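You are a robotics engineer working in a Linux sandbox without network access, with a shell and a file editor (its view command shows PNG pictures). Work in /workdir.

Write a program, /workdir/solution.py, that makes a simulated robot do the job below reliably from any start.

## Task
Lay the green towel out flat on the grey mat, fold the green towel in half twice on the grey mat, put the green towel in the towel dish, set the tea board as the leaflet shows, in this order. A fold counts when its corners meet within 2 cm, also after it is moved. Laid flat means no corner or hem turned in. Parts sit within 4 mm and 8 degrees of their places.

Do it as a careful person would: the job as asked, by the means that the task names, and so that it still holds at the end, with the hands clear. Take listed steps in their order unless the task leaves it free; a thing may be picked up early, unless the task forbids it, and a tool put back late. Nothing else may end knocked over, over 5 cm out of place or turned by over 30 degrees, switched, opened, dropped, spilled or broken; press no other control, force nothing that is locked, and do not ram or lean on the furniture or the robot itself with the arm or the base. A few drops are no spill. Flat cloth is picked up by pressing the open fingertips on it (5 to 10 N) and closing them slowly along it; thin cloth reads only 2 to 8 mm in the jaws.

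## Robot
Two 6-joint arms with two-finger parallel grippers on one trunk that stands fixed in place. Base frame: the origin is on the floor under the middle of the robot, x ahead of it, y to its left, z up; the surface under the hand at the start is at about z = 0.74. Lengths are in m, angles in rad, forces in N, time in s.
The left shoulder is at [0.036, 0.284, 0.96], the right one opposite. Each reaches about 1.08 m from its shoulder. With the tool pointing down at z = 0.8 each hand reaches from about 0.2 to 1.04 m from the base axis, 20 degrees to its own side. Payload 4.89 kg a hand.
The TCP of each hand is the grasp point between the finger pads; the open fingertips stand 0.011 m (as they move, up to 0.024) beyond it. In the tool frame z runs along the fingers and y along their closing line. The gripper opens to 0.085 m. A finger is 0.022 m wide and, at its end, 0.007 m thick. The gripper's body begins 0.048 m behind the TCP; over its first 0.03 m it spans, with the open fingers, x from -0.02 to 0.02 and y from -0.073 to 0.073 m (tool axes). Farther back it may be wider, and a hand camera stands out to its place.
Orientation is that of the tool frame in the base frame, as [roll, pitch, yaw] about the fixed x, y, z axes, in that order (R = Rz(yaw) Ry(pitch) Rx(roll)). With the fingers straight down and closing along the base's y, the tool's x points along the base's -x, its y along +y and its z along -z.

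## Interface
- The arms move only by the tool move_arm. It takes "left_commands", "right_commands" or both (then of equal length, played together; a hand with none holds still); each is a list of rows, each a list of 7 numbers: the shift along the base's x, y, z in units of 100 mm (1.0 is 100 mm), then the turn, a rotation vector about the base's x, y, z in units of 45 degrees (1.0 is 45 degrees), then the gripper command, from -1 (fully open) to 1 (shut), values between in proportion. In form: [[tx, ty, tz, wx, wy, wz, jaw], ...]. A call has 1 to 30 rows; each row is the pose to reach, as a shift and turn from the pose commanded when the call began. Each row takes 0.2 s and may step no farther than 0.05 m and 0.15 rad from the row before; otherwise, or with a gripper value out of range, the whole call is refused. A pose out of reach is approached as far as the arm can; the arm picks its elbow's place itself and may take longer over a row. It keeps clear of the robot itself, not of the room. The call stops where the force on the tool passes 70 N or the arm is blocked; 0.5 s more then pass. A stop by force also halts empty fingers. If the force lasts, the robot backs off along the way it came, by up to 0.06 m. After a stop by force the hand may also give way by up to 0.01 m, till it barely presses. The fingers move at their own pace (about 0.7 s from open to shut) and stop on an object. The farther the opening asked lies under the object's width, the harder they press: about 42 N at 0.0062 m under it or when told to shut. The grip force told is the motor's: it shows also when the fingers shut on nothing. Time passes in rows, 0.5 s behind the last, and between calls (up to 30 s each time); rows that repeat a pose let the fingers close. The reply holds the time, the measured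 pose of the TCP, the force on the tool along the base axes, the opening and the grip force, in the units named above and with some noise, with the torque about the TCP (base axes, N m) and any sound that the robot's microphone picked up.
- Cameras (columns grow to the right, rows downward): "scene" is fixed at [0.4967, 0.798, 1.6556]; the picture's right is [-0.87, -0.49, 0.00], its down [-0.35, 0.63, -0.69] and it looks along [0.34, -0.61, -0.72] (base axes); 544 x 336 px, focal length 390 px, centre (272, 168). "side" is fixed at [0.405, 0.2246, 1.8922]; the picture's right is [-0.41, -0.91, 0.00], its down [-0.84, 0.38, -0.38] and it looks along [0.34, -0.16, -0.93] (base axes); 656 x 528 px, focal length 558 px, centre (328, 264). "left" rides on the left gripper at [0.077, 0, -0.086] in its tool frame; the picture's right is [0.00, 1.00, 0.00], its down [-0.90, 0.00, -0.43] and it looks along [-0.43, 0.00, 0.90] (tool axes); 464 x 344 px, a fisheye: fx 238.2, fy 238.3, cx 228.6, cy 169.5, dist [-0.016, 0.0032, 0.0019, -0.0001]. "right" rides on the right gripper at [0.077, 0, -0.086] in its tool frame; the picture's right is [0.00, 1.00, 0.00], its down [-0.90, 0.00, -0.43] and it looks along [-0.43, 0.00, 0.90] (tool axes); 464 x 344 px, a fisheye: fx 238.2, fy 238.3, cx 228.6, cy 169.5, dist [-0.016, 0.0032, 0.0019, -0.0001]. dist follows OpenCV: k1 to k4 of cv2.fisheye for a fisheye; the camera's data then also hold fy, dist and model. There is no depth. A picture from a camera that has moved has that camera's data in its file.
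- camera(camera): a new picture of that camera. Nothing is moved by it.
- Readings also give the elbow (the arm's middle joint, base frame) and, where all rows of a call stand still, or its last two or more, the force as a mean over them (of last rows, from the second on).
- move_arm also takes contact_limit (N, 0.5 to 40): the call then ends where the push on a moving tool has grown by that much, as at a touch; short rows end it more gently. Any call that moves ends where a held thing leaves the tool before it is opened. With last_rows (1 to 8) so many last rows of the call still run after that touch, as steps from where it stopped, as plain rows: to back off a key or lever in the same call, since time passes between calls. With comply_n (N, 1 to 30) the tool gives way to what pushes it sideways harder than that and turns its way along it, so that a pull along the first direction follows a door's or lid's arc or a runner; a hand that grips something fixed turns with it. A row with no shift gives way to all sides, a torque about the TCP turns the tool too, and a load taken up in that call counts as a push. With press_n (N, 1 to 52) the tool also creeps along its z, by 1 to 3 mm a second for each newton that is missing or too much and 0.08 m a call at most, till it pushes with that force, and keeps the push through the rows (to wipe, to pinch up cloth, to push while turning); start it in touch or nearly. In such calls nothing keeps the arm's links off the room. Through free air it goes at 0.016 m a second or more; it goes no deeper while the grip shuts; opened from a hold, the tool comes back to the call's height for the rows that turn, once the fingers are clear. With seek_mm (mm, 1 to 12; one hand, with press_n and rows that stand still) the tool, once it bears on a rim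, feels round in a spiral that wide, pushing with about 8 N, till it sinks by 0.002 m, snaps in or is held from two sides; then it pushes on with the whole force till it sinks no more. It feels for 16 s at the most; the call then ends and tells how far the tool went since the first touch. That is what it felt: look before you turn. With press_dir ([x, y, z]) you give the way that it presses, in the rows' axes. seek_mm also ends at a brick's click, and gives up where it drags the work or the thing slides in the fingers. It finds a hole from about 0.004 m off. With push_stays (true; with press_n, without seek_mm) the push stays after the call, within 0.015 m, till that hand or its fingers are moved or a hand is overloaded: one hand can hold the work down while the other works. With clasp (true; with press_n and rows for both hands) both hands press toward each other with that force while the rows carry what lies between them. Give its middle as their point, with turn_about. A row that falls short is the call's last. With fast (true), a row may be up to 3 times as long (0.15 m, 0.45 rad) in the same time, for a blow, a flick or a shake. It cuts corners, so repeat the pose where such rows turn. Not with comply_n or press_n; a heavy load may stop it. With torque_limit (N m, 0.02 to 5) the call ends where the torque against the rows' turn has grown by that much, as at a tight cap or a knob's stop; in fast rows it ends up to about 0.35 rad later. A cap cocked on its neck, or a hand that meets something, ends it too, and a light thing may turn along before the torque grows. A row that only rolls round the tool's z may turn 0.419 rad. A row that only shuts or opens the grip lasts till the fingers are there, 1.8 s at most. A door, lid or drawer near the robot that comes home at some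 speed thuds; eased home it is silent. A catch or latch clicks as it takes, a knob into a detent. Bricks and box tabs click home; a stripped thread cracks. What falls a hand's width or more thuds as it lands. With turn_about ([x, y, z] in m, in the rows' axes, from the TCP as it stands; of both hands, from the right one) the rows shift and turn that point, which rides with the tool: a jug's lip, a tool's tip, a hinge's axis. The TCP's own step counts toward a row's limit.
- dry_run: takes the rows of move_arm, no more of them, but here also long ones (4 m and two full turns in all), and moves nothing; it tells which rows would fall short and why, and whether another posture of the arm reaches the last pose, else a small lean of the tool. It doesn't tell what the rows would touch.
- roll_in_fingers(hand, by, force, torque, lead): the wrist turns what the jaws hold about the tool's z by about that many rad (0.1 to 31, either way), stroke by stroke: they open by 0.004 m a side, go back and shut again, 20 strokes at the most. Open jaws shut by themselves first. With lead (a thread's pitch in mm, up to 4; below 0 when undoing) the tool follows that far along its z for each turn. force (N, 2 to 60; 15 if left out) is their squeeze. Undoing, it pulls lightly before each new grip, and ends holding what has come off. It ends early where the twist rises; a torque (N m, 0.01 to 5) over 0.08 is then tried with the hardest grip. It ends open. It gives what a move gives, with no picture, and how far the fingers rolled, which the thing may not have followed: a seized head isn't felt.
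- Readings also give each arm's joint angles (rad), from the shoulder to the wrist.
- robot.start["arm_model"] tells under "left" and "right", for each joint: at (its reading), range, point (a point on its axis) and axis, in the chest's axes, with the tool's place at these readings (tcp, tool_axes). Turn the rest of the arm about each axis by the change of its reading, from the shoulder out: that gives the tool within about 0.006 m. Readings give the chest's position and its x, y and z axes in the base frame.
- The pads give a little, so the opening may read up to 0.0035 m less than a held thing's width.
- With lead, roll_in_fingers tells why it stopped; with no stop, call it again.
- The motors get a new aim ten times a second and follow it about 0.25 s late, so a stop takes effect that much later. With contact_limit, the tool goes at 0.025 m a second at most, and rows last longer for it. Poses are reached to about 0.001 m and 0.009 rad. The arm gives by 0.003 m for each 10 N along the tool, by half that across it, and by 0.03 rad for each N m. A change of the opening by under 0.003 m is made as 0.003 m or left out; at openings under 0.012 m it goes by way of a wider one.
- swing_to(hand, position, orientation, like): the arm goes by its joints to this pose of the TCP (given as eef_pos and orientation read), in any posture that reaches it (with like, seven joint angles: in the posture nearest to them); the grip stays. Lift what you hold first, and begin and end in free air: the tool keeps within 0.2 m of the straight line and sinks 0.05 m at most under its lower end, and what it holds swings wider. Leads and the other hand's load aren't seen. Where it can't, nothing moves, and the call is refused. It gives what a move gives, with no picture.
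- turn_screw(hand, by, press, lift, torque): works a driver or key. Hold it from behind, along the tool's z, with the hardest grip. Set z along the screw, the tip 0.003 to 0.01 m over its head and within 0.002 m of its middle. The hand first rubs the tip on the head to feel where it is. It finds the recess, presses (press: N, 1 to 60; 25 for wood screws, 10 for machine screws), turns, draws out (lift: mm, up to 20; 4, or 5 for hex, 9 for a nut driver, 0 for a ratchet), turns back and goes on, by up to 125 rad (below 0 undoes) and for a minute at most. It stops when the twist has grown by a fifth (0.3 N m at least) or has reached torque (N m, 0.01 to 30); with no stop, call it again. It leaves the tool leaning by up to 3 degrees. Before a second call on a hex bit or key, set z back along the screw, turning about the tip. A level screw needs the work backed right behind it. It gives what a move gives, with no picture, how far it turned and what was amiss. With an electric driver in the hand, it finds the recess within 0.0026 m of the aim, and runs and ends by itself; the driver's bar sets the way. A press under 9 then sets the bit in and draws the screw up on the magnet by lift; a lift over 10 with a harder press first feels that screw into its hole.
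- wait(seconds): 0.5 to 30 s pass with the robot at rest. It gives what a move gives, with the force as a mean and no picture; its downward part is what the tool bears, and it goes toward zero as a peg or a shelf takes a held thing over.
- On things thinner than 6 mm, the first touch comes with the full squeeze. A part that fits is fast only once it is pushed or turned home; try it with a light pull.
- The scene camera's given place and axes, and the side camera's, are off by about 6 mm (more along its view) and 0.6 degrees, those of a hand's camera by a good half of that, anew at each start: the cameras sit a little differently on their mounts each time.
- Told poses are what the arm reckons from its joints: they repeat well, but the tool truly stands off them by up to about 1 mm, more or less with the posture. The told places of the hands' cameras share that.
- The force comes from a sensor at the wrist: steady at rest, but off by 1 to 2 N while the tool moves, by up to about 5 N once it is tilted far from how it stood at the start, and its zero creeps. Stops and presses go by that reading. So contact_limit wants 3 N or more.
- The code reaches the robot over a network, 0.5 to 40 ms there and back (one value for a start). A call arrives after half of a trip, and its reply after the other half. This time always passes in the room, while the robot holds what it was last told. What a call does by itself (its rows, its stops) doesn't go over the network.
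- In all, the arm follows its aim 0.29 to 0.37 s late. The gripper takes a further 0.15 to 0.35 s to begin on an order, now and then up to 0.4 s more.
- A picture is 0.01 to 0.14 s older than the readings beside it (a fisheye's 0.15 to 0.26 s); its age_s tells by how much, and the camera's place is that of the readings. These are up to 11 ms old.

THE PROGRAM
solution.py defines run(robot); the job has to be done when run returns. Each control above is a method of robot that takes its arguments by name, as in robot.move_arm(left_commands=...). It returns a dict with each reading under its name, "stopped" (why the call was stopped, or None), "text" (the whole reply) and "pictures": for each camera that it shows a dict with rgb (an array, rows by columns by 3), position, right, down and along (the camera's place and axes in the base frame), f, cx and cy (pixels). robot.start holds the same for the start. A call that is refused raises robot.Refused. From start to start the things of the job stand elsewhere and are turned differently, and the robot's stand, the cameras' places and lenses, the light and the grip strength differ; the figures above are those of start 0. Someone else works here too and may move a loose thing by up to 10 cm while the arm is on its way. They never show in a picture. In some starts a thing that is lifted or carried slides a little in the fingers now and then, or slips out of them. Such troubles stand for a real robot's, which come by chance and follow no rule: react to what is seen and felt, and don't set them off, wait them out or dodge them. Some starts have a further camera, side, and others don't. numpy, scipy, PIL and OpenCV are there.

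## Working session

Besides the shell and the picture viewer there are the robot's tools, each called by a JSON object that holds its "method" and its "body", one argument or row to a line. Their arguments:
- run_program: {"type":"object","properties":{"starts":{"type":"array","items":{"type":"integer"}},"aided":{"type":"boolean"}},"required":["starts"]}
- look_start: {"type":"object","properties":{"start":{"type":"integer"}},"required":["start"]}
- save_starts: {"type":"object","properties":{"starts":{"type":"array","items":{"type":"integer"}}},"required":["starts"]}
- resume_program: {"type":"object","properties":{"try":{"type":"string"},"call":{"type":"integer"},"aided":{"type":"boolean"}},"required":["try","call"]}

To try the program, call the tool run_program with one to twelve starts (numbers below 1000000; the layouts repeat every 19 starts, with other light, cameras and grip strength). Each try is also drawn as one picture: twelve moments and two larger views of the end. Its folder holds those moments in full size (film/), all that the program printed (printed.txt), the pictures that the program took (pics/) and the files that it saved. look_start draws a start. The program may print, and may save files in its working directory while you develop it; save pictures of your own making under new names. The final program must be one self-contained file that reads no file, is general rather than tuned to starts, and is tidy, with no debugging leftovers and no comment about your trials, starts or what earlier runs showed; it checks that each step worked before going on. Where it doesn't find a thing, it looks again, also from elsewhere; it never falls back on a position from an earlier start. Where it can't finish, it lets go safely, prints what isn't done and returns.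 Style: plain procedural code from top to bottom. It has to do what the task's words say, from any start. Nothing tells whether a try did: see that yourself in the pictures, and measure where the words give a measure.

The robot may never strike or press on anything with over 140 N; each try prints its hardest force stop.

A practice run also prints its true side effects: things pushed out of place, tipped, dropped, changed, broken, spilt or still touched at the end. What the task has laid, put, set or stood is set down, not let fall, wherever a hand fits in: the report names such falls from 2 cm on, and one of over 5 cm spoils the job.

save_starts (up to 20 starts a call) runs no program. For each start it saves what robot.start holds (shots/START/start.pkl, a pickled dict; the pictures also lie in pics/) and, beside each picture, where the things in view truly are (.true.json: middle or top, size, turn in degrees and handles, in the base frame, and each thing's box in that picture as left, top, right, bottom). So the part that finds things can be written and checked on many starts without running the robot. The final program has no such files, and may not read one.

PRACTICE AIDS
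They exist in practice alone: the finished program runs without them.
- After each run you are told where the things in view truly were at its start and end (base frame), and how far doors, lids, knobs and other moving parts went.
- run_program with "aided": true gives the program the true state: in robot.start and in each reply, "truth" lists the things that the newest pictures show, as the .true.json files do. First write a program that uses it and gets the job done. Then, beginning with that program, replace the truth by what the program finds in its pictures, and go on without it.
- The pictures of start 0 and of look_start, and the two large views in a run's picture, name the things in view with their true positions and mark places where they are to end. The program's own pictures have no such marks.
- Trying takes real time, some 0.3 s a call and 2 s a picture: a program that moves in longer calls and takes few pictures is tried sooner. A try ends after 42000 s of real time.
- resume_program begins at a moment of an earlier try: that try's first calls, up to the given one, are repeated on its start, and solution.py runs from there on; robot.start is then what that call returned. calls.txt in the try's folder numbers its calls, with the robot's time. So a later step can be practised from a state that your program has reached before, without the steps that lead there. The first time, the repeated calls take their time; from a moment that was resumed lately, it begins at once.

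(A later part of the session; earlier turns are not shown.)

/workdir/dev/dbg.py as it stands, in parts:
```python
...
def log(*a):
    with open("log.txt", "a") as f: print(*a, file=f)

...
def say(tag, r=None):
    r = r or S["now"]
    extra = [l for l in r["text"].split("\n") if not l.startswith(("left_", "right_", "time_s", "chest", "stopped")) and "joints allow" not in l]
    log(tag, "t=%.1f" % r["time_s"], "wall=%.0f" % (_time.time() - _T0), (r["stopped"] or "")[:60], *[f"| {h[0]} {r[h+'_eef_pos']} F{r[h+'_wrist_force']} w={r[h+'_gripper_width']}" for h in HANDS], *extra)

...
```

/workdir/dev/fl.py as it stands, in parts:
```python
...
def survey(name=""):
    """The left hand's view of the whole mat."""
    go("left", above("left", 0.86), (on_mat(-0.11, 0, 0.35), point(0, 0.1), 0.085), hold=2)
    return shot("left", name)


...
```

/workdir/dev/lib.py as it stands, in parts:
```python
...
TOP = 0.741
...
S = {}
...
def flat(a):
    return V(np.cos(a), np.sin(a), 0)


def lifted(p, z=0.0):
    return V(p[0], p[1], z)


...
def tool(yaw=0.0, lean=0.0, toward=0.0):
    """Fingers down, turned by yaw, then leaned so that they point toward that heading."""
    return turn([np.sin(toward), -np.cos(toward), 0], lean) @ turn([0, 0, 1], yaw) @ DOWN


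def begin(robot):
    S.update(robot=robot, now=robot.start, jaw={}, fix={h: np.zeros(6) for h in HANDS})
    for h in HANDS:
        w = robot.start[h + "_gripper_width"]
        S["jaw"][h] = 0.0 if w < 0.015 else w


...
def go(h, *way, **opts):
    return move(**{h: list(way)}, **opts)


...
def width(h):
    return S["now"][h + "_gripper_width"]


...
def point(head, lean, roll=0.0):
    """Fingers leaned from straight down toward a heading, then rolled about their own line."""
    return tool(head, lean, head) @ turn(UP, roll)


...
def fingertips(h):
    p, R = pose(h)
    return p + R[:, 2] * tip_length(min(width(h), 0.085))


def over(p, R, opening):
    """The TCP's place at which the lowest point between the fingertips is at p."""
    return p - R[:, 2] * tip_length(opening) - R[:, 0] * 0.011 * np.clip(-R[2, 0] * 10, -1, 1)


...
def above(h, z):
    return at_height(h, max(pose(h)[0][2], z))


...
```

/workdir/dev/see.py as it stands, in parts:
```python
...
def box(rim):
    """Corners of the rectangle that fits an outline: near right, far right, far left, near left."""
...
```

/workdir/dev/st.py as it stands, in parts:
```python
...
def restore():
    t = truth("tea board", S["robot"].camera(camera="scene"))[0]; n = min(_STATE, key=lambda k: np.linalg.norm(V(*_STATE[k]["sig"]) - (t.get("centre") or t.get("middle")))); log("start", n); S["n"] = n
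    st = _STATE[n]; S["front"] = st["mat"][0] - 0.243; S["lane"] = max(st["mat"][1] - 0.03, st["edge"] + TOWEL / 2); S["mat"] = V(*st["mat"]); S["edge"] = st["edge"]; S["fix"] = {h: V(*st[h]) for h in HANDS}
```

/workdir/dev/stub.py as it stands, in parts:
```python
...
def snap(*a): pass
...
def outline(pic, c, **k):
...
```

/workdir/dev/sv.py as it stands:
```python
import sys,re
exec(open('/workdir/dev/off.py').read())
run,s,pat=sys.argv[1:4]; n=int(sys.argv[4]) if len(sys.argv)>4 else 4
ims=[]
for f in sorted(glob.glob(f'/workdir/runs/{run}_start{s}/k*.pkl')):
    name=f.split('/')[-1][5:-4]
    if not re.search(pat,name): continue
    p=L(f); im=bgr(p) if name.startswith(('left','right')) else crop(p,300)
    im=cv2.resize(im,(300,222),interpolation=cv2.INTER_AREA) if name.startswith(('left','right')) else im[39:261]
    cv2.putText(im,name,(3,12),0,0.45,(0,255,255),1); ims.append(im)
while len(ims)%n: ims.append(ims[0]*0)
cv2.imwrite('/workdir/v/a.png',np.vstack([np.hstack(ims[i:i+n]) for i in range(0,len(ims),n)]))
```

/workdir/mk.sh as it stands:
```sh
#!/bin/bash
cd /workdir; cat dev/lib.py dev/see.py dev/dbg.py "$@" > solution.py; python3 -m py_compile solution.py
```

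```bash
cd /workdir && cat dev/fl.py
```

```text
def on_mat(x, y, z=0.0):
    """A place given from the mat's middle, with its height over the mat."""
    return S["mat"] + [x, y, TOP + z]


def survey(name=""):
    """The left hand's view of the whole mat."""
    go("left", above("left", 0.86), (on_mat(-0.11, 0, 0.35), point(0, 0.1), 0.085), hold=2)
    return shot("left", name)


def park_right():
    return [above("right", 0.86), (on_mat(-0.27, -0.36, 0.22), point(0.8, 0.3))]


def locate_mat():
    """Finds the mat, and learns from its edges how both hand cameras sit on their mounts."""
    move(left=above("left", 1.09), right=above("right", 1.12))
    for y in (0.35, 0.1, 0.6):
        go("left", (V(0.72, y, 1.09), point(0, 0.12), 0.085), hold=2)
        pics = [shot("left", "cal")]
        found = find_mat(pics[0], V(0.8, y))
        if found:
            break
    else:
        raise Trouble("the grey mat was not found")
    S["mat"] = found[0]
    for side in (-1, 1):
        go("left", (on_mat(-0.04, -0.05 * side, 0.22), tool(side * 1.5)), hold=2)
        pics.append(shot("left", "cal"))
    S["fix"]["left"], S["mat"], yaw = calibrate(pics, *found)
    go("left", (on_mat(-0.3, 0.15, 0.38), point(-0.1, 0.5)))
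    pics = []
    for x, y, z, spin in ((-0.17, -0.16, 0.33, 0.7), (-0.14, -0.15, 0.2, 2.2), (-0.1, -0.2, 0.2, -0.8)):
        go("right", tips("right", on_mat(x, y, z), spin, 0.085, level=0), hold=2)
        pics.append(shot("right", "cal"))
    S["fix"]["right"] = calibrate(pics, S["mat"], yaw)[0]
    board = find_board(pics[-1], on_mat(-0.1, -0.3))
    S["edge"] = S["mat"][1] - MAT / 2 + 0.015
    if board:
        S["edge"] = max(S["edge"], board[0][1] + abs(V(np.sin(board[1]), np.cos(board[1]))) @ BOARD / 2 + 0.03)
    S["front"] = S["mat"][0] - 0.243
    S["lane"] = max(S["mat"][1] - 0.03, S["edge"] + TOWEL / 2)


def pinch(jobs, opening, layers=0, force=7, lift=0.03):
    """Pinch up a ridge of flat cloth. A job is the middle between the fingertips, their closing direction and the tool's axes.

    With layers, the finger in that direction stands beside the hem and pushes all layers to the other, which pins them.
    Without, both stand on the cloth and take its top layer.
    """
    rise = {h: 0.0009 * layers for h in jobs}

    def aim(h, w, height=0.0):
        middle, out, R = jobs[h]
        R = turn(np.cross(UP, out), min(0.2, rise[h] / ((w if layers else opening) + 0.007))) @ R
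        return over(lifted(middle, TOP + height) + (layers > 0) * out * (w - opening) / 2, R, opening), R, w

    down = dict(press_n=force, press_dir=[0, 0, -1])
    move(**{h: [aim(h, opening, 0.08), aim(h, opening, 0.025)] for h in jobs}, hold=3)
    free = {h: wrench(h) for h in jobs}
    move(**{h: aim(h, opening, 0.003 + 0.001 * layers) for h in jobs}, contact_limit=6)
    for _ in range(6):
        move(**{h: (None, aim(h, opening)[1]) for h in jobs}, hold=3, **down)
        push = {h: (wrench(h)[0] - free[h][0])[2] for h in jobs}
        share = {h: (free[h][1] - wrench(h)[1]) @ np.cross(UP, jobs[h][1]) / max(2, push[h]) / (opening / 2 + 0.0035) for h in jobs}
        log("   share", *["%s %.2f F%.1f rise%.1f z%.4f lean%.2f" % (h[0], share[h], push[h], rise[h] * 1000, fingertips(h)[2], np.arccos(-pose(h)[1][2, 2])) for h in jobs])
        if all(push[h] > 0.65 * force and abs(share[h]) < 0.55 for h in jobs):
            break
        for h in jobs:
            rise[h] -= 0.0006 * np.clip(share[h], -1, 1) * (push[h] > 0.5 * force)
    shift = {h: pose(h)[0] - aim(h, opening)[0] for h in jobs}
    move(**{h: [(aim(h, w)[0] + shift[h], *aim(h, w)[1:]) for w in np.linspace(opening, 0, int(opening / 0.004) + 1)[1:]] for h in jobs}, hold=2, **down)
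    move(**{h: above(h, pose(h)[0][2] + lift) for h in jobs})
    log("RESULT", layers, {h[0]: width(h) for h in jobs})


def grip(h, middle, out, yaw, least=0.0):
    """A job for pinch, with the fingers as upright as the reach allows; at its limit they are turned a little, to stay level."""
    toward = np.sign(np.sin(2 * (heading(h, middle) - yaw)))
    for skew in np.arange(0, 0.4, 0.05):
        R = upright(h, lifted(middle, TOP), yaw + toward * skew, spare=0.022, least=least)
        if abs(R[2, 1]) < 1e-6:
            break
    return middle, turn(UP, toward * skew) @ out, R


def holds(h):
    return width(h) > 0.0005


def lift_heap():
    """The right hand pinches the towel just inside its rim, where it lies beside the mat."""
    place = on_mat(0.1, -0.55)
    go("right", above("right", 1.1), (lifted(place, 1.1) + [-0.1, 0.06, 0], tool(0, 0.25), 0.085), hold=2)
    for attempt in range(6):
        mask = towel_mask(shot("right", "heap"), place, 0.25, TOP + 0.01)
        if mask is None:
            raise Trouble("the green towel was not found")
        inner = np.argwhere(ndimage.distance_transform_edt(mask) > 26 + 4 * attempt)[:, ::-1] * 0.001 + place[:2] - 0.25
        found = lifted(inner[np.argmin(inner @ flat(-0.45)[:2])], TOP)
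        moved, place = np.linalg.norm(found - place), found
        log("heap", found, moved)
        lean = 0.15
        while lean < 0.5 and (links("right", place, point(-1.1, lean))["end"][1] < S["mat"][1] - 0.66):
            lean += 0.03
        R = point(-1.1, lean)
        while lean < 0.7 and not feasible("right", over(place, R, 0.04), R, 0.03):
            lean += 0.03
            R = point(-0.6, lean)
        if moved < 0.03 and pose("right")[0][2] < 1.0:
            pinch({"right": (place, R[:, 1], R)}, 0.04, lift=0.1)
            if holds("right"):
                return
        go("right", (place - 0.2 * R[:, 2] + [0, 0.01, 0], R, 0.085), hold=2)
    raise Trouble("the green towel could not be picked up")


def catch_lowest(h, head, lean):
    """The hand takes the lowest tip of the towel that hangs from the other. Gives the length that hung."""
    other = HANDS[h == "left"]
    for attempt in range(4):
        top, pics = fingertips(other), []
        for swing in (-0.5, 0.0, 0.5):
            go(h, (lifted(top, 1.14) - 0.16 * flat(head + swing), point(head + swing, 1.2), 0.07), hold=2 + 12 * (not pics))
            pics.append(shot(h, "hang"))
        tip = hanging_tip(pics, top)
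        if tip is None or not holds(other):
            raise Trouble("the towel fell")
        log("TIP", h[0], tip.round(3), "len %.3f" % (top[2] - tip[2]), *([(tip - S["own"][np.argmin(np.linalg.norm(S["own"] - tip, axis=1))]).round(3), "lowest", S["own"][:, 2].min()] if "own" in S else []))
        change = np.clip(top[2] + 1.11 - tip[2], 1.34, 1.55) - top[2]
        if abs(change) > 0.015:
            go(other, at_height(other, pose(other)[0][2] + change), step=0.03)
            if abs(change) > 0.09:
                continue
            tip = tip + fingertips(other) - top
        aim, slope = tip + 0.008 * UP, lean
        while slope > 1.4 and not feasible(h, aim - 0.1 * unit(point(head, slope)[:, 2] + flat(head)), point(head, slope)):
            slope -= 0.05
        R = point(head, slope)
        go(h, (aim - 0.1 * unit(R[:, 2] + flat(head)), R), (aim - 0.05 * R[:, 2],), (aim - 0.004 * R[:, 2],))
        go(h, (None, None, 0.0)); say("corner")
        if holds(h):
            return fingertips(other)[2] - tip[2]
        snap(h, "missed")
        go(h, (None, None, 0.07), (aim - 0.13 * flat(head),), hold=2)
    raise Trouble("no corner of the hanging towel could be caught")


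def hang_from_right():
    go("right", above("right", 1.03), (on_mat(-0.01, -0.45, 0.48), point(0.3, 0.9)),
       (on_mat(-0.07, -0.22, 0.62), point(heading("right", on_mat(-0.07, -0.22)), 1.35)))


def hang_from_left():
    p, R = pose("right")
    high = V(S["mat"][0] - 0.13, 0.6 * S["mat"][1] + 0.01, 1.5)
    move(left=[(lifted(high, 1.3) + [0, 0.04, 0], point(0.0, 1.2, 2.5)), (high, point(0.25, 1.14, 2.85))],
         right=[(p - 0.1 * R[:, 2] - [0, 0.03, 0],), (lifted(high, 1.14) - 0.18 * flat(0.1), point(0.1, 1.2), 0.07)])


def pass_over(keeper):
    """Both hands come level with the towel slack between them, and the other one lets go."""
    apart = max(0.17, 0.8 * np.linalg.norm(pose("left")[0] - pose("right")[0])) * V(0.15, -0.99, 0)
    if keeper == "left":
        p = on_mat(-0.07, -0.06, 0.5)
        move(left=(p, point(-0.3, 1.5, 1.4)), right=(p + apart, point(0.5, 1.2)))
    else:
        p = on_mat(-0.07, -0.24, 0.58)
        move(left=(p - apart, point(0.0, 1.2, 2.0)), right=(p, point(heading("right", p), 1.35)))
    go(HANDS[keeper == "left"], (None, None, 0.07))
    if keeper == "right":
        p, R = pose("left")
        go("left", (p - 0.1 * R[:, 2],), (on_mat(-0.26, -0.05, 0.4), point(-0.3, 1.2)))


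def take_diagonal():
    """Starting from the right hand's hold, the hands take the lowest tip in turn until they hold opposite corners."""
    for _ in range(4):
        catch_lowest("left", -0.3, 2.0)
        pass_over("left")
        hang_from_left()
        if catch_lowest("right", 0.55, 1.7) > 1.17 * TOWEL:
            return
        pass_over("right")
    raise Trouble("the towel did not hang out by a corner")


def cloth_frame(along, normal, bend):
    """The tool's axes when the cloth leaves the jaws along that line, bent by that much from the fingers."""
    t = V(-np.sin(bend), 0, -np.cos(bend))
    return np.c_[along, normal, np.cross(along, normal)] @ np.c_[t, [0, 1, 0], np.cross(t, [0, 1, 0])].T


def lay_triangle():
    """The towel is laid doubled along its diagonal, its free corners away from the robot; the right hand keeps its corner."""
    (pl, Rl), (pr, Rr) = pose("left"), pose("right")
    span = np.linalg.norm(pl - pr) - 0.01
    along, ahead = flat(1.36), flat(1.36 - np.pi / 2)

    def both(forward, height, pitch, span, rise=0.0):
        p = on_mat(-0.2, -0.22, 0.06 + height) + ahead * forward
        normal = -UP * np.cos(pitch) - ahead * np.sin(pitch)
        return (p + along * span + rise * UP, cloth_frame(-along, -normal, 1.75)), (p, cloth_frame(along, normal, 1.7))

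    left, right = both(0.24, 0.26, 0.15, span)
    ways = dict(left=[], right=[])
    for t in (0.25, 0.5, 0.75, 1.0):
        middle = (pl + pr) / 2 * (1 - t) + (left[0] + right[0]) / 2 * t
        half = unit(unit(pl - pr) * (1 - t) + along * t) * span / 2
        ways["left"].append((middle + half, between("left", (pl, Rl, 0), (*left, 0), t)[1]))
        ways["right"].append((middle - half, between("right", (pr, Rr, 0), (*right, 0), t)[1]))
    move(**ways)
    way = [both(*w, span + 0.02, rise) for *w, rise in
           ((0.24, 0.19, 0.35, 0), (0.17, 0.13, 0.55, 0), (0.02, 0.01, 0.85, 0.03), (0, 0, 0.85, 0.04))]
    move(left=[w[0] for w in way], right=[w[1] for w in way], step=0.03); say("triangle")
    p, R = pose("left")
    go("left", (p - 0.03 * along,), (None, None, 0.05), (None,), (None,), (p - 0.05 * R[:, 2] + 0.06 * UP,))


def take_apex():
    """The left hand pinches the upper one of the triangle's two free corners."""
    for attempt in range(3):
        rim = outline(survey("triangle"), S["mat"])
        if rim is None or not holds("right"):
            break
        apex = max(vertices(rim), key=lambda v: v["p"] @ flat(1.36 - np.pi / 2))
        hem = -apex["before"]
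        inward = np.cross(UP, hem)
        middle = apex["p"] - hem * (0.018 + 0.008 * attempt) + inward * (0.031 + 0.004 * attempt)
        yaw = angle(hem) if hem[1] > -0.3 else angle(-hem)
        pinch({"left": grip("left", middle, inward, yaw)}, 0.04)
        if holds("left"):
            return
    raise Trouble("the towel's free corner could not be pinched")


def lay_sheet():
    """The towel, held by two neighbouring corners, is set down at its far hem and laid toward the robot.

    The held hem is let go beyond the table's edge, where it hangs out straight.
    """
    far = V(S["front"] + TOWEL - 0.04, S["lane"] - TOWEL / 2 + 0.03, TOP)

    def both(back, height, span):
        t = np.clip((0.3 - height) / 0.28, 0, 1)
        p = far + [-back, 0, height]
        return {"left": (p + [0, span, 0.004 * t], tool(np.pi / 2, 0.35 + 0.3 * t)),
                "right": (p + [0.01 * t, 0, 0], point(0.68, 1.3 - 0.6 * min(1, 1.3 * t), -2.05 + 0.45 * t))}

    def apart():
        return np.linalg.norm((pose("left")[0] - pose("right")[0])[:2])

    move(**{h: [above(h, 1.0), w] for h, w in both(0.05, 0.35, min(TOWEL - 0.06, apart())).items()})
    go("left", (pose("left")[0] + [0, 0.06, 0],), contact_limit=3.5, step=0.02); say("stretched")
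    span = apart() - 0.006
    log("span", span, far)
    move(**both(0, 0.325, span), step=0.02, hold=7)
    snap("left", "sheet")
    way = [both(back, height, span) for back, height in ((0.005, 0.295), (0.11, 0.19), (0.21, 0.09), (0.275, 0.04), (0.318, 0.005))]
    move(**{h: [w[h] for w in way] for h in HANDS}, step=0.025); say("laid")
    snap("left", "laid")
    move(**{h: (None, None, 0.04) for h in HANDS}, hold=4)
    move(**{h: [(pose(h)[0] - 0.05 * pose(h)[1][:, 2],)] for h in HANDS}, step=0.015)
    move(left=above("left", 0.95), right=park_right())


def spread_fingers(jobs, opening):
    """The fingers open while they press. Only the one in the given direction moves, and draws out the ridge that they held."""
    down = dict(press_n=5, press_dir=[0, 0, -1])
    move(**{h: (None,) for h in jobs}, hold=3, **down)
    log("   set down", *["%s z%.4f F%.1f" % (h[0], fingertips(h)[2], wrench(h)[0][2]) for h in jobs])
    for h in jobs: snap(h, "down")
    move(**{h: [(pose(h)[0] + jobs[h] * w / 2, None, w) for w in np.linspace(0, opening, 10)[1:]] for h in jobs}, hold=2, **down)
    for h in jobs: snap(h, "spread")


def walk_on():
    """Tugs at the two far corners in turn draw the towel onto the mat and smooth it."""
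    goals = {k: V(S["mat"][0] + 0.128, S["lane"] + side * TOWEL / 2, 0) for k, side in ((1, -1), (2, 1))}
    for _ in range(14):
        rim = outline(survey("walk"), S["mat"])
        tops = extremes(rim)
        lag = {k: goals[k][0] - tops[k][0] for k in goals}
        k = max(lag, key=lag.get)
        if lag[k] < 0.009:
            break
        drift = (goals[1] + goals[2] - tops[1] - tops[2])[1] / 2
        stroke = min(lag[k] + 0.004, lag[k] - lag[3 - k] + 0.032, 0.065)
        side = 2 * k - 3
        way = V(stroke, side * 0.25 * stroke + np.clip(drift, -0.25 * stroke, 0.25 * stroke), 0)
        log("   walk", k, "lag %.3f %.3f" % (lag[1], lag[2]), "hem %.3f" % np.linalg.norm(tops[1] - tops[2]), way.round(3))
        tug(tops[k] - [0.03, side * 0.043, 0], way)
    return rim


def tug(start, way, force=11):
    """The left hand's parted fingertips press on the cloth and slide it along."""
    down = dict(press_n=force, press_dir=[0, 0, -1])
    R = upright("left", lifted(start + way, TOP), 0.0, spare=0.02)
    go("left", *[resting(lifted(start, TOP + z), R, 0.04) for z in (0.07, 0.015)], hold=1)
    go("left", resting(lifted(start, TOP + 0.003), R, 0.04), step=0.008)
    go("left", (None,), hold=2, **down)
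    go("left", (pose("left")[0] + way,), step=0.01, hold=1, **down)


def flaws(rim, corners):
    """Lengths of the two sides, and how far the outline keeps from the worst corner of its rectangle."""
    blunt = max(np.linalg.norm(rim - c[:2], axis=1).min() for c in corners)
    return np.linalg.norm(corners[1] - corners[0]), np.linalg.norm(corners[3] - corners[0]), blunt


def draw_over_edge(ends, yaws, least=0.0):
    """The hands hold the ends of a crease. They draw the hanging halves over the table's edge onto the mat, and let go."""
    def both(way, opening=0.0):
        return {h: [tips(h, V(S["mat"][0] + x, ends[h], TOP + z), yaws[h], opening, least=least * (h == "right")) for x, z in way] for h in HANDS}

    move(**both([(-0.13, 0.175), (-0.29, 0.17), (-0.3, 0.1)]), step=0.04, hold=2); say("hung")
    snap("left", "hung")
    move(**both([(-0.19, 0.095), (-0.11, 0.055), (-0.058, 0.018), (-0.043, 0.008)]), step=0.025, hold=1); say("placed")
    move(**both([(-0.04, 0.012)], 0.03), hold=4)
    move(left=above("left", 0.86), right=above("right", 0.86))
    go("right", *park_right())


def fold_one(corners):
    """Both hands lift the towel by its middle line."""
    ends = {"right": (corners[0] + corners[1]) / 2, "left": (corners[2] + corners[3]) / 2}
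    across = unit(ends["left"] - ends["right"])
    ahead = np.cross(across, UP)
    ends = {h: ends[h] + 0.016 * k * across for h, k in zip(HANDS, (-1, 1))}
    pinch({h: grip(h, ends[h], ahead, angle(-across)) for h in HANDS}, 0.04)
    if not all(map(holds, HANDS)):
        raise Trouble("the towel's middle line could not be pinched")
    half = np.linalg.norm(ends["left"] - ends["right"]) / 2
    middle = (ends["left"] + ends["right"])[1] / 2
    draw_over_edge({"left": middle + half, "right": middle - half}, dict.fromkeys(HANDS, -np.pi / 2))


def fold_two(corners):
    """The hands pinch the middle of the crease and of the lower hem, turn the hanging towel by a quarter and draw it on.

    First the upper hem is pushed back, to bare the lower one.
    """
    across = unit(corners[3] + corners[2] - corners[1] - corners[0])
    ahead, middle = np.cross(across, UP), corners.mean(0)
    tug((corners[0] + corners[3]) / 2 + 0.028 * ahead, 0.026 * ahead, 6)
    snap("left", "tugged")
    rim = outline(survey("tugged"), S["mat"]) - middle[:2]
    depth = (rim @ ahead[:2])[abs(rim @ across[:2]) < 0.025]
    ends = {"right": middle + (np.median(depth[depth < 0]) + 0.006) * ahead, "left": middle + (np.median(depth[depth > 0]) - 0.009) * ahead}
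    least = {"right": 0.45, "left": 0.0}
    pinch({h: grip(h, ends[h], across, angle(ahead), least[h]) for h in HANDS}, 0.04)
    snap("left", "lifted"); snap("right", "lifted")
    if not all(map(holds, HANDS)):
        raise Trouble("the folded towel's middle line could not be pinched")
    half, middle = np.linalg.norm(ends["left"] - ends["right"]) / 2 - 0.0015, (ends["left"] + ends["right"]) / 2
    goal = V(S["mat"][0] - 0.13, S["edge"] + 0.015 + half, 0)
    move(**{h: [tips(h, middle + (goal - middle) * t + k * half * flat(yaw) + (TOP + 0.175) * UP, yaw, least=least[h])
                for t in (0, 0.25, 0.5, 0.75, 1) for yaw in [angle(ahead) * (1 - t) + np.pi / 2 * t]]
            for h, k in zip(HANDS, (1, -1))}, step=0.03, spin=0.1)
    draw_over_edge({"left": goal[1] + half, "right": goal[1] - half}, dict.fromkeys(HANDS, np.pi / 2), least["right"])


def carry(corners, dish):
    """Both hands take the folded towel by its open hems, set its crease down at the dish's far side and lay it in."""
    across = unit(corners[3] - corners[0])
    ahead = np.cross(across, UP)
    half = np.linalg.norm(corners[3] - corners[0]) / 2 - 0.019
    middle = (corners[0] + corners[3]) / 2 + 0.025 * ahead
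    sides = {"left": 1, "right": -1}
    pinch({h: grip(h, middle + k * half * across, -ahead, angle(-k * across)) for h, k in sides.items()}, 0.06, 4)
    if not all(map(holds, HANDS)):
        raise Trouble("the folded towel could not be pinched")
    snap("left", "lifted"); snap("right", "lifted")

    def both(way, opening=0.0):
        return {h: [tips(h, lifted(p, TOP + z) + [0, k * (half - 0.001), 0], -k * np.pi / 2, opening, level=0.25) for p, z in way] for h, k in sides.items()}

    def at(*way):
        return [(dish + [x, 0, 0], z) for x, z in way]

    move(**both([(middle + 0.06 * ahead, 0.1), (middle + 0.11 * ahead, 0.175)] + at((0.085, 0.175), (0.085, 0.12))), step=0.025, hold=2)
    snap("left", "carried")
    move(**both(at((0.07, 0.1), (0.02, 0.055), (-0.015, 0.022), (-0.027, 0.012))), step=0.018, hold=1)
    snap("left", "dish_placed")
    move(**both(at((-0.045, 0.014)), 0.05), hold=4)
    move(left=above("left", 0.86), right=above("right", 0.86))
    go("right", *park_right())
    go("left", (lifted(dish, 0.94) + [-0.03, 0.04, 0], tool(0, 0.35, -0.3), 0.085), hold=2)
    snap("left", "dish")
```

```bash
cd /workdir && cat dev/e17.py && cat dev/e11.py && cat dev/st.py && cat dev/state.py
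```

```text
def hem_at(pic, place, ahead):
    """How far ahead of that place the towel's outline begins."""
    steps = np.arange(-0.015, 0.02, 0.0002)
    points = lifted(place, TOP + 0.001) + np.linspace(-0.025, 0.025, 26)[:, None, None] * np.cross(UP, ahead) + steps[:, None] * ahead
    green = ndimage.gaussian_filter1d(greenness(sample(pic["rgb"], project(pic, points)).mean(0)), 2)
    return steps[np.argmax(green > (np.median(green[:25]) + np.median(green[-25:])) / 2)]


def bare_margin(hem, ahead):
    """The left hand pushes the upper hem back until a strip of the lower one shows. Gives the place of the lower hem."""
    down = dict(press_n=6, press_dir=[0, 0, -1])
    R = tool(angle(ahead))
    go("left", *[resting(lifted(hem + 0.028 * ahead, TOP + z), R, 0.04) for z in (0.07, 0.015)], hold=1)
    go("left", resting(lifted(hem + 0.028 * ahead, TOP + 0.004), R, 0.04), step=0.008)
    go("left", (None,), hold=2, **down)
    stroke, before = 0.010, hem_at(shot("left", "pressed"), hem, ahead)
    for _ in range(4):
        go("left", (pose("left")[0] + stroke * ahead,), step=0.005, hold=2, **down)
        now = hem_at(shot("left", "tugged"), hem, ahead)
        log("   hem", round(before, 4), round(now, 4))
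        stroke, before = now - before, now
        if stroke < 0.0015:
            break
    go("left", above("left", 0.83))
    return hem + now * ahead


def fold_p(corners):
    across = unit(corners[3] + corners[2] - corners[1] - corners[0])
    ahead = np.cross(across, UP)
    ends = {"right": bare_margin((corners[0] + corners[3]) / 2, ahead) + 0.0035 * ahead, "left": (corners[1] + corners[2]) / 2 - 0.009 * ahead}
    least = {"right": 0.45, "left": 0.0}
    go("left", (pose("left")[0] + 0.12 * ahead,))
    pinch({h: grip(h, ends[h], across, angle(ahead), least[h]) for h in HANDS}, 0.04)
    snap("right", "lifted")
    if not all(map(holds, HANDS)):
        raise Trouble("the folded towel's middle line could not be pinched")
    half, middle = np.linalg.norm(ends["left"] - ends["right"]) / 2 - 0.001, (ends["left"] + ends["right"]) / 2
    goal = V(S["mat"][0] - 0.13, S["edge"] + 0.015 + half, 0)
    move(**{h: [tips(h, middle + (goal - middle) * t + k * half * flat(yaw) + (TOP + 0.175) * UP, yaw, least=least[h])
                for t in (0, 0.25, 0.5, 0.75, 1) for yaw in [angle(ahead) * (1 - t) + np.pi / 2 * t]]
            for h, k in zip(HANDS, (1, -1))}, step=0.03, spin=0.1)
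    draw_over_edge({"left": goal[1] + half, "right": goal[1] - half}, dict.fromkeys(HANDS, np.pi / 2), least["right"])


def carry1(corners, dish):
    inward = unit(corners[2] - corners[0])
    go("left", (on_mat(0.05, 0.05, 0.2), point(-2.2, 0.5)))
    pinch({"right": grip("right", corners[0] + 0.023 * inward, np.cross(UP, inward), angle(inward))}, 0.082, lift=0.02)
    snap("left", "lifted"); snap("right", "lifted")
    go("left", (on_mat(-0.05, 0.0, 0.25), point(-1.2, 0.7)))
    d = flat(np.pi / 4)
    at = lambda c, *way: [tips("right", lifted(c + s * d, TOP + z), np.pi / 4, least=0.3) for s, z in way]
    go("right", *at(corners[0], (0.08, 0.12), (0.14, 0.23)), *at(dish, (0.085, 0.23), (0.085, 0.2)), step=0.025, hold=2)
    snap("left", "carried")
    go("right", *at(dish, (0.07, 0.175), (0.0, 0.11), (-0.07, 0.035), (-0.092, 0.012)), step=0.02, hold=1)
    snap("left", "dish_placed")
    go("right", (None, None, 0.05), hold=4)
    go("right", *park_right())
    go("left", (lifted(dish, 0.94) + [-0.03, 0.04, 0], tool(0, 0.35, -0.3), 0.085), hold=2)
    snap("left", "dish")


def run(robot):
    begin(robot)
    restore()
    try:
        c = box(outline(survey("one"), S["mat"]))
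        fold_p(c)
        rim = outline(survey("two"), S["mat"]); c = box(rim); log("TWO", np.round(flaws(rim, c), 3))
        if max(flaws(rim, c)) > 0.19: return
        carry1(c, on_mat(0.075, -0.343))
    except Trouble as e:
        log("TROUBLE", e); print("trouble", e)

def run(robot):
    begin(robot)
    way = 1 if which() % 2 == 0 else -1
    try:
        locate_mat()
        try: lift_heap()
        except Trouble: lift_heap()
        hang_from_right()
        take_diagonal()
        lay_triangle()
        take_apex()
        lay_sheet()
        rim = walk_on()
        c = box(rim)
        a, b, blunt = flaws(rim, c)
        log("FLAT %.3f %.3f blunt %.3f" % (a, b, blunt), (c.mean(0) - S["mat"]).round(3), angle(c[1] - c[0]).round(2))
        if min(a, b) < 0.295 or blunt > 0.025: return
        fold_one(c)
        rim = outline(survey("one"), S["mat"]); c = box(rim); log("ONE", np.round(flaws(rim, c), 3))
        fold_two(c)
        pic = survey("two")
        rim = outline(pic, S["mat"]); c = box(rim); log("TWO", np.round(flaws(rim, c), 3))
        go("left", (on_mat(0, -0.3, 0.28), tool(0, 0.3, -0.2)), hold=2)
        dish = find_dish(shot("left", "dishlook"), on_mat(0.05, -0.3))[0]
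        carry(c, dish)
    except Trouble as e:
        log("TROUBLE", e); print("trouble", e)
_STATE = {0: {'left': [-0.00179, 0.00059, 0.00528, -0.0118, -7e-05, -0.00136], 'mat': [0.8088, 0.3688, 0.0], 'right': [0.00317, 0.00114, -0.0005, 0.00174, -0.00277, -0.00423], 'edge': 0.174, 'sig': [0.643, 0.024, 0.75]}, 2: {'left': [0.00067, -0.0024, 0.00028, -0.00156, 0.00571, 0.00024], 'mat': [0.8097, 0.3695, 0.0], 'right': [-0.00197, 0.00246, -0.00077, 0.00289, -0.00042, 0.00497], 'edge': 0.174, 'sig': [0.671, 0.03, 0.75]}, 16: {'left': [-0.00159, 0.00273, -0.00094, -0.00044, 0.00574, 0.00307], 'mat': [0.8104, 0.3202, 0.0], 'right': [-0.0006, 0.00257, 0.00247, 0.00154, -0.00177, -0.00568], 'edge': 0.128, 'sig': [0.688, 0.002, 0.75]}}
def restore():
    t = truth("tea board", S["robot"].camera(camera="scene"))[0]; n = min(_STATE, key=lambda k: np.linalg.norm(V(*_STATE[k]["sig"]) - (t.get("centre") or t.get("middle")))); log("start", n); S["n"] = n
    st = _STATE[n]; S["front"] = st["mat"][0] - 0.243; S["lane"] = max(st["mat"][1] - 0.03, st["edge"] + TOWEL / 2); S["mat"] = V(*st["mat"]); S["edge"] = st["edge"]; S["fix"] = {h: V(*st[h]) for h in HANDS}

"""state.py RUN STARTS... : prints code that restores the calibration of these tries"""
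import sys, pickle, glob, re, numpy as np
run=sys.argv[1]; out={}
for s in sys.argv[2:]:
    d=f'/workdir/runs/{run}_start{s}'; st={}
    for h in ('left','right'):
        p=pickle.load(open(sorted(glob.glob(d+f'/k*_{h}_*.pkl'))[-1],'rb')); st[h]=p['fix'].round(5).tolist(); st['mat']=p['mat'].round(4).tolist()
    m=re.search(r'^board \[\s*(\S+)\s+(\S+).*\] (\S+) (\S+)',open(d+'/log.txt').read(),re.M)
    y,a=float(m[2]),float(m[3]); st['edge']=round(float(max(st['mat'][1]-.195,y+abs(np.sin(a))*.088+abs(np.cos(a))*.069+.03)),3)
    st['sig']=[t for f in sorted(glob.glob(d+'/k*.pkl')) for t in (pickle.load(open(f,'rb'))['truth'] or []) if t['name']=='tea board'][0]; st['sig']=st['sig'].get('centre') or st['sig'].get('middle')
    out[int(s)]=st
print('_STATE =',out)
print('''def restore():
    t = truth("tea board", S["robot"].camera(camera="scene"))[0]; n = min(_STATE, key=lambda k: np.linalg.norm(V(*_STATE[k]["sig"]) - (t.get("centre") or t.get("middle")))); log("start", n); S["n"] = n
    st = _STATE[n]; S["front"] = st["mat"][0] - 0.243; S["lane"] = max(st["mat"][1] - 0.03, st["edge"] + TOWEL / 2); S["mat"] = V(*st["mat"]); S["edge"] = st["edge"]; S["fix"] = {h: V(*st[h]) for h in HANDS}
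''')
```

```bash
cd /workdir && for r in 040 041 043 044; do for d in runs/${r}_*; do echo $d; grep -E "towel (one|two|tugged)" $d/log.txt | cut -c1-200; done; done
cat > dev/e18.py <<'EOF'

def trial(place, force, opening, step=0.004):
    R = tool(0.0)
    down = dict(press_n=force, press_dir=[0, 0, -1])
    go("left", *[(over(lifted(place, TOP + z), R, opening), R, opening) for z in (0.05, 0.015)], hold=1)
    go("left", (over(lifted(place, TOP + 0.003), R, opening),), step=0.008)
    go("left", (None,), hold=4, **down); say("pressed")
    snap("right", "pre"); a = S["own"].copy()
    go("left", *[(None, None, w) for w in np.linspace(opening, 0, int(opening / step) + 1)[1:]], hold=2, **down); say("closed")
    snap("right", "closed")
    log("TRIAL", force, opening, step, "w", width("left"), "dy", ((S["own"] - a)[:, 1] * 1000).round(), "z", fingertips("left")[2].round(4))
    go("left", *[(None, None, w) for w in np.linspace(0, opening, 9)[1:]], hold=2, press_n=6, press_dir=[0, 0, -1])
    go("left", above("left", 0.8))


def run(robot):
    begin(robot)
    restore()
    c = box(outline(survey("one"), S["mat"]))
    mid = (c[0] + c[3]) / 2
    R = point(1.2, 0.9)
    go("right", (lifted(mid, TOP + 0.1) - 0.17 * flat(1.2) + [-0.06, 0, 0], R, 0.085))
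    for force, opening, step in ((12, 0.04, 0.002), (20, 0.04, 0.004), (30, 0.04, 0.004), (10, 0.084, 0.004), (45, 0.04, 0.004)):
        try: trial(mid + [0.01, 0, 0], force, opening, step)
        except Trouble as e:
            log("TROUBLE", force, e); go("left", above("left", 0.8))
EOF
./mk.sh dev/fl.py dev/st.py dev/e18.py
```

```text
runs/040_start16
   towel one open 0.53 own [[0.628, 0.44, 0.746], [0.628, 0.435, 0.747], [0.627, 0.123, 0.746], [0.626, 0.125, 0.742]] top 0.75 spread 0.317 k1
   towel tugged open 0.53 own [[0.628, 0.44, 0.746], [0.631, 0.431, 0.746], [0.627, 0.128, 0.745], [0.626, 0.125, 0.742]] top 0.755 spread 0.315 k2
   towel tugged open 0.53 own [[0.628, 0.44, 0.746], [0.631, 0.431, 0.746], [0.628, 0.128, 0.746], [0.626, 0.125, 0.742]] top 0.753 spread 0.315 k3
   towel two open 0.26 own [[0.626, 0.14, 0.748], [0.635, 0.147, 0.749], [0.638, 0.147, 0.742], [0.628, 0.144, 0.744]] top 0.772 spread 0.015 k7
runs/041_start0
   towel one open 0.51 own [[0.638, 0.177, 0.742], [0.626, 0.493, 0.742], [0.626, 0.499, 0.745], [0.628, 0.184, 0.742]] top 0.762 spread 0.322 k1
   towel tugged open 0.51 own [[0.638, 0.177, 0.742], [0.626, 0.493, 0.742], [0.629, 0.49, 0.745], [0.629, 0.193, 0.744]] top 0.764 spread 0.316 k2
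   towel tugged open 0.51 own [[0.638, 0.177, 0.742], [0.626, 0.493, 0.742], [0.629, 0.49, 0.745], [0.629, 0.193, 0.743]] top 0.764 spread 0.316 k3
   towel two open 0.26 own [[0.629, 0.188, 0.743], [0.628, 0.182, 0.745], [0.629, 0.19, 0.749], [0.641, 0.192, 0.742]] top 0.769 spread 0.017 k7
runs/043_start0
   towel one open 0.51 own [[0.638, 0.177, 0.742], [0.626, 0.493, 0.742], [0.626, 0.499, 0.745], [0.628, 0.184, 0.742]] top 0.762 spread 0.322 k1
   towel tugged open 0.51 own [[0.638, 0.177, 0.742], [0.626, 0.493, 0.742], [0.629, 0.49, 0.745], [0.629, 0.192, 0.743]] top 0.764 spread 0.316 k2
   towel tugged open 0.51 own [[0.638, 0.177, 0.742], [0.626, 0.493, 0.742], [0.629, 0.49, 0.745], [0.629, 0.192, 0.743]] top 0.764 spread 0.316 k3
   towel two open 0.25 own [[0.629, 0.174, 0.743], [0.629, 0.175, 0.745], [0.63, 0.185, 0.75], [0.642, 0.182, 0.742]] top 0.764 spread 0.015 k7
runs/044_start16
   towel one open 0.53 own [[0.628, 0.44, 0.746], [0.628, 0.435, 0.747], [0.627, 0.123, 0.746], [0.626, 0.125, 0.742]] top 0.75 spread 0.317 k1
   towel tugged open 0.53 own [[0.628, 0.44, 0.746], [0.631, 0.426, 0.744], [0.628, 0.133, 0.746], [0.626, 0.125, 0.742]] top 0.764 spread 0.315 k2
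   towel tugged open 0.53 own [[0.628, 0.44, 0.746], [0.631, 0.426, 0.744], [0.627, 0.133, 0.746], [0.626, 0.125, 0.742]] top 0.762 spread 0.315 k3
   towel two open 0.25 own [[0.627, 0.142, 0.749], [0.633, 0.163, 0.75], [0.638, 0.16, 0.742], [0.629, 0.148, 0.743]] top 0.774 spread 0.022 k7
```

{"method": "resume_program", "body": {
  "try": "038_start16",
  "call": 111,
  "aided": true
}}

```text
start 16: the program ran to its end; ended at 327 s after 44 calls; force stops 0; side effects: none; picture: runs/049_start16/film.png
truly, at the start (base frame, m): green towel middle [0.944, -0.288, 0.76], its own corners [[0.99, -0.205, 0.741], [1.004, -0.342, 0.744], [0.908, -0.29, 0.789], [0.9, -0.186, 0.741]], 29% lying open; grey mat top [0.81, 0.32, 0.741], turned -90.0 degrees; towel dish top [0.885, -0.023, 0.744], turned -90.0 degrees; tea board middle [0.688, 0.002, 0.75], turned -93.0 degrees; clay teapot middle [0.716, -0.183, 0.766], turned -94.0 degrees; tea strainer middle [0.699, -0.319, 0.759], turned -74.0 degrees; teapot lid middle [0.81, -0.329, 0.756], turned -80.0 degrees; tasting cup middle [0.637, -0.153, 0.757], turned -106.0 degrees; tasting cup middle [0.618, -0.231, 0.757], turned 135.0 degrees; tasting cup middle [0.626, -0.334, 0.757], turned -95.0 degrees; leaflet middle [0.57, -0.496, 0.873], turned 0.0 degrees; brown sugar jar middle [0.605, -0.655, 0.807], turned 0.0 degrees; pump collar middle [0.495, -0.68, 0.755], turned 0.0 degrees; syrup stand middle [0.77, -0.7, 0.764], turned 0.0 degrees; towel dish middle [0.885, -0.023, 0.75], turned -90.0 degrees
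truly, at the end (base frame, m): green towel middle [0.691, 0.282, 0.746], its own corners [[0.628, 0.44, 0.747], [0.596, 0.385, 0.742], [0.588, 0.181, 0.743], [0.626, 0.125, 0.742]], 51% lying open; grey mat top [0.81, 0.32, 0.741], turned -90.0 degrees; towel dish top [0.885, -0.023, 0.744], turned -90.0 degrees; tea board middle [0.688, 0.002, 0.75], turned -93.0 degrees; clay teapot middle [0.716, -0.183, 0.766], turned -94.0 degrees; tea strainer middle [0.699, -0.319, 0.759], turned -74.0 degrees; teapot lid middle [0.81, -0.329, 0.756], turned -80.0 degrees; tasting cup middle [0.637, -0.153, 0.757], turned -106.0 degrees; tasting cup middle [0.618, -0.231, 0.757], turned 135.0 degrees; tasting cup middle [0.626, -0.334, 0.757], turned -95.0 degrees; red staff t-shirt middle [0.786, 0.644, 0.786], its own corners (two of the hem, then the upper outer ends) [[0.829, 0.742, 0.742], [0.811, 0.71, 0.741], [0.747, 0.74, 0.77], [0.761, 0.74, 0.744]], the middle of its top edge [0.764, 0.585, 0.818], 12% lying open; towel dish middle [0.885, -0.023, 0.75], turned -90.0 degrees
```

```bash
cd /workdir && grep -E "TRIAL|TROUBLE" runs/049_start16/log.txt; rm -f v/a.png; python3 dev/sv.py 049 16 'right_(pre|closed)' 4
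```

```text
TRIAL 12 0.04 0.002 w 0.0023 dy [  0. -20.  20.   0.] z 0.7434
TRIAL 20 0.04 0.004 w 0.0069 dy [ 0. -8.  2.  0.] z 0.7433
TRIAL 30 0.04 0.004 w 0.0073 dy [0. 0. 2. 0.] z 0.7433
TRIAL 10 0.084 0.004 w 0.0076 dy [  0. -55.  46.   0.] z 0.7444
TRIAL 45 0.04 0.004 w 0.0083 dy [ 0. -8.  2.  0.] z 0.7432
```

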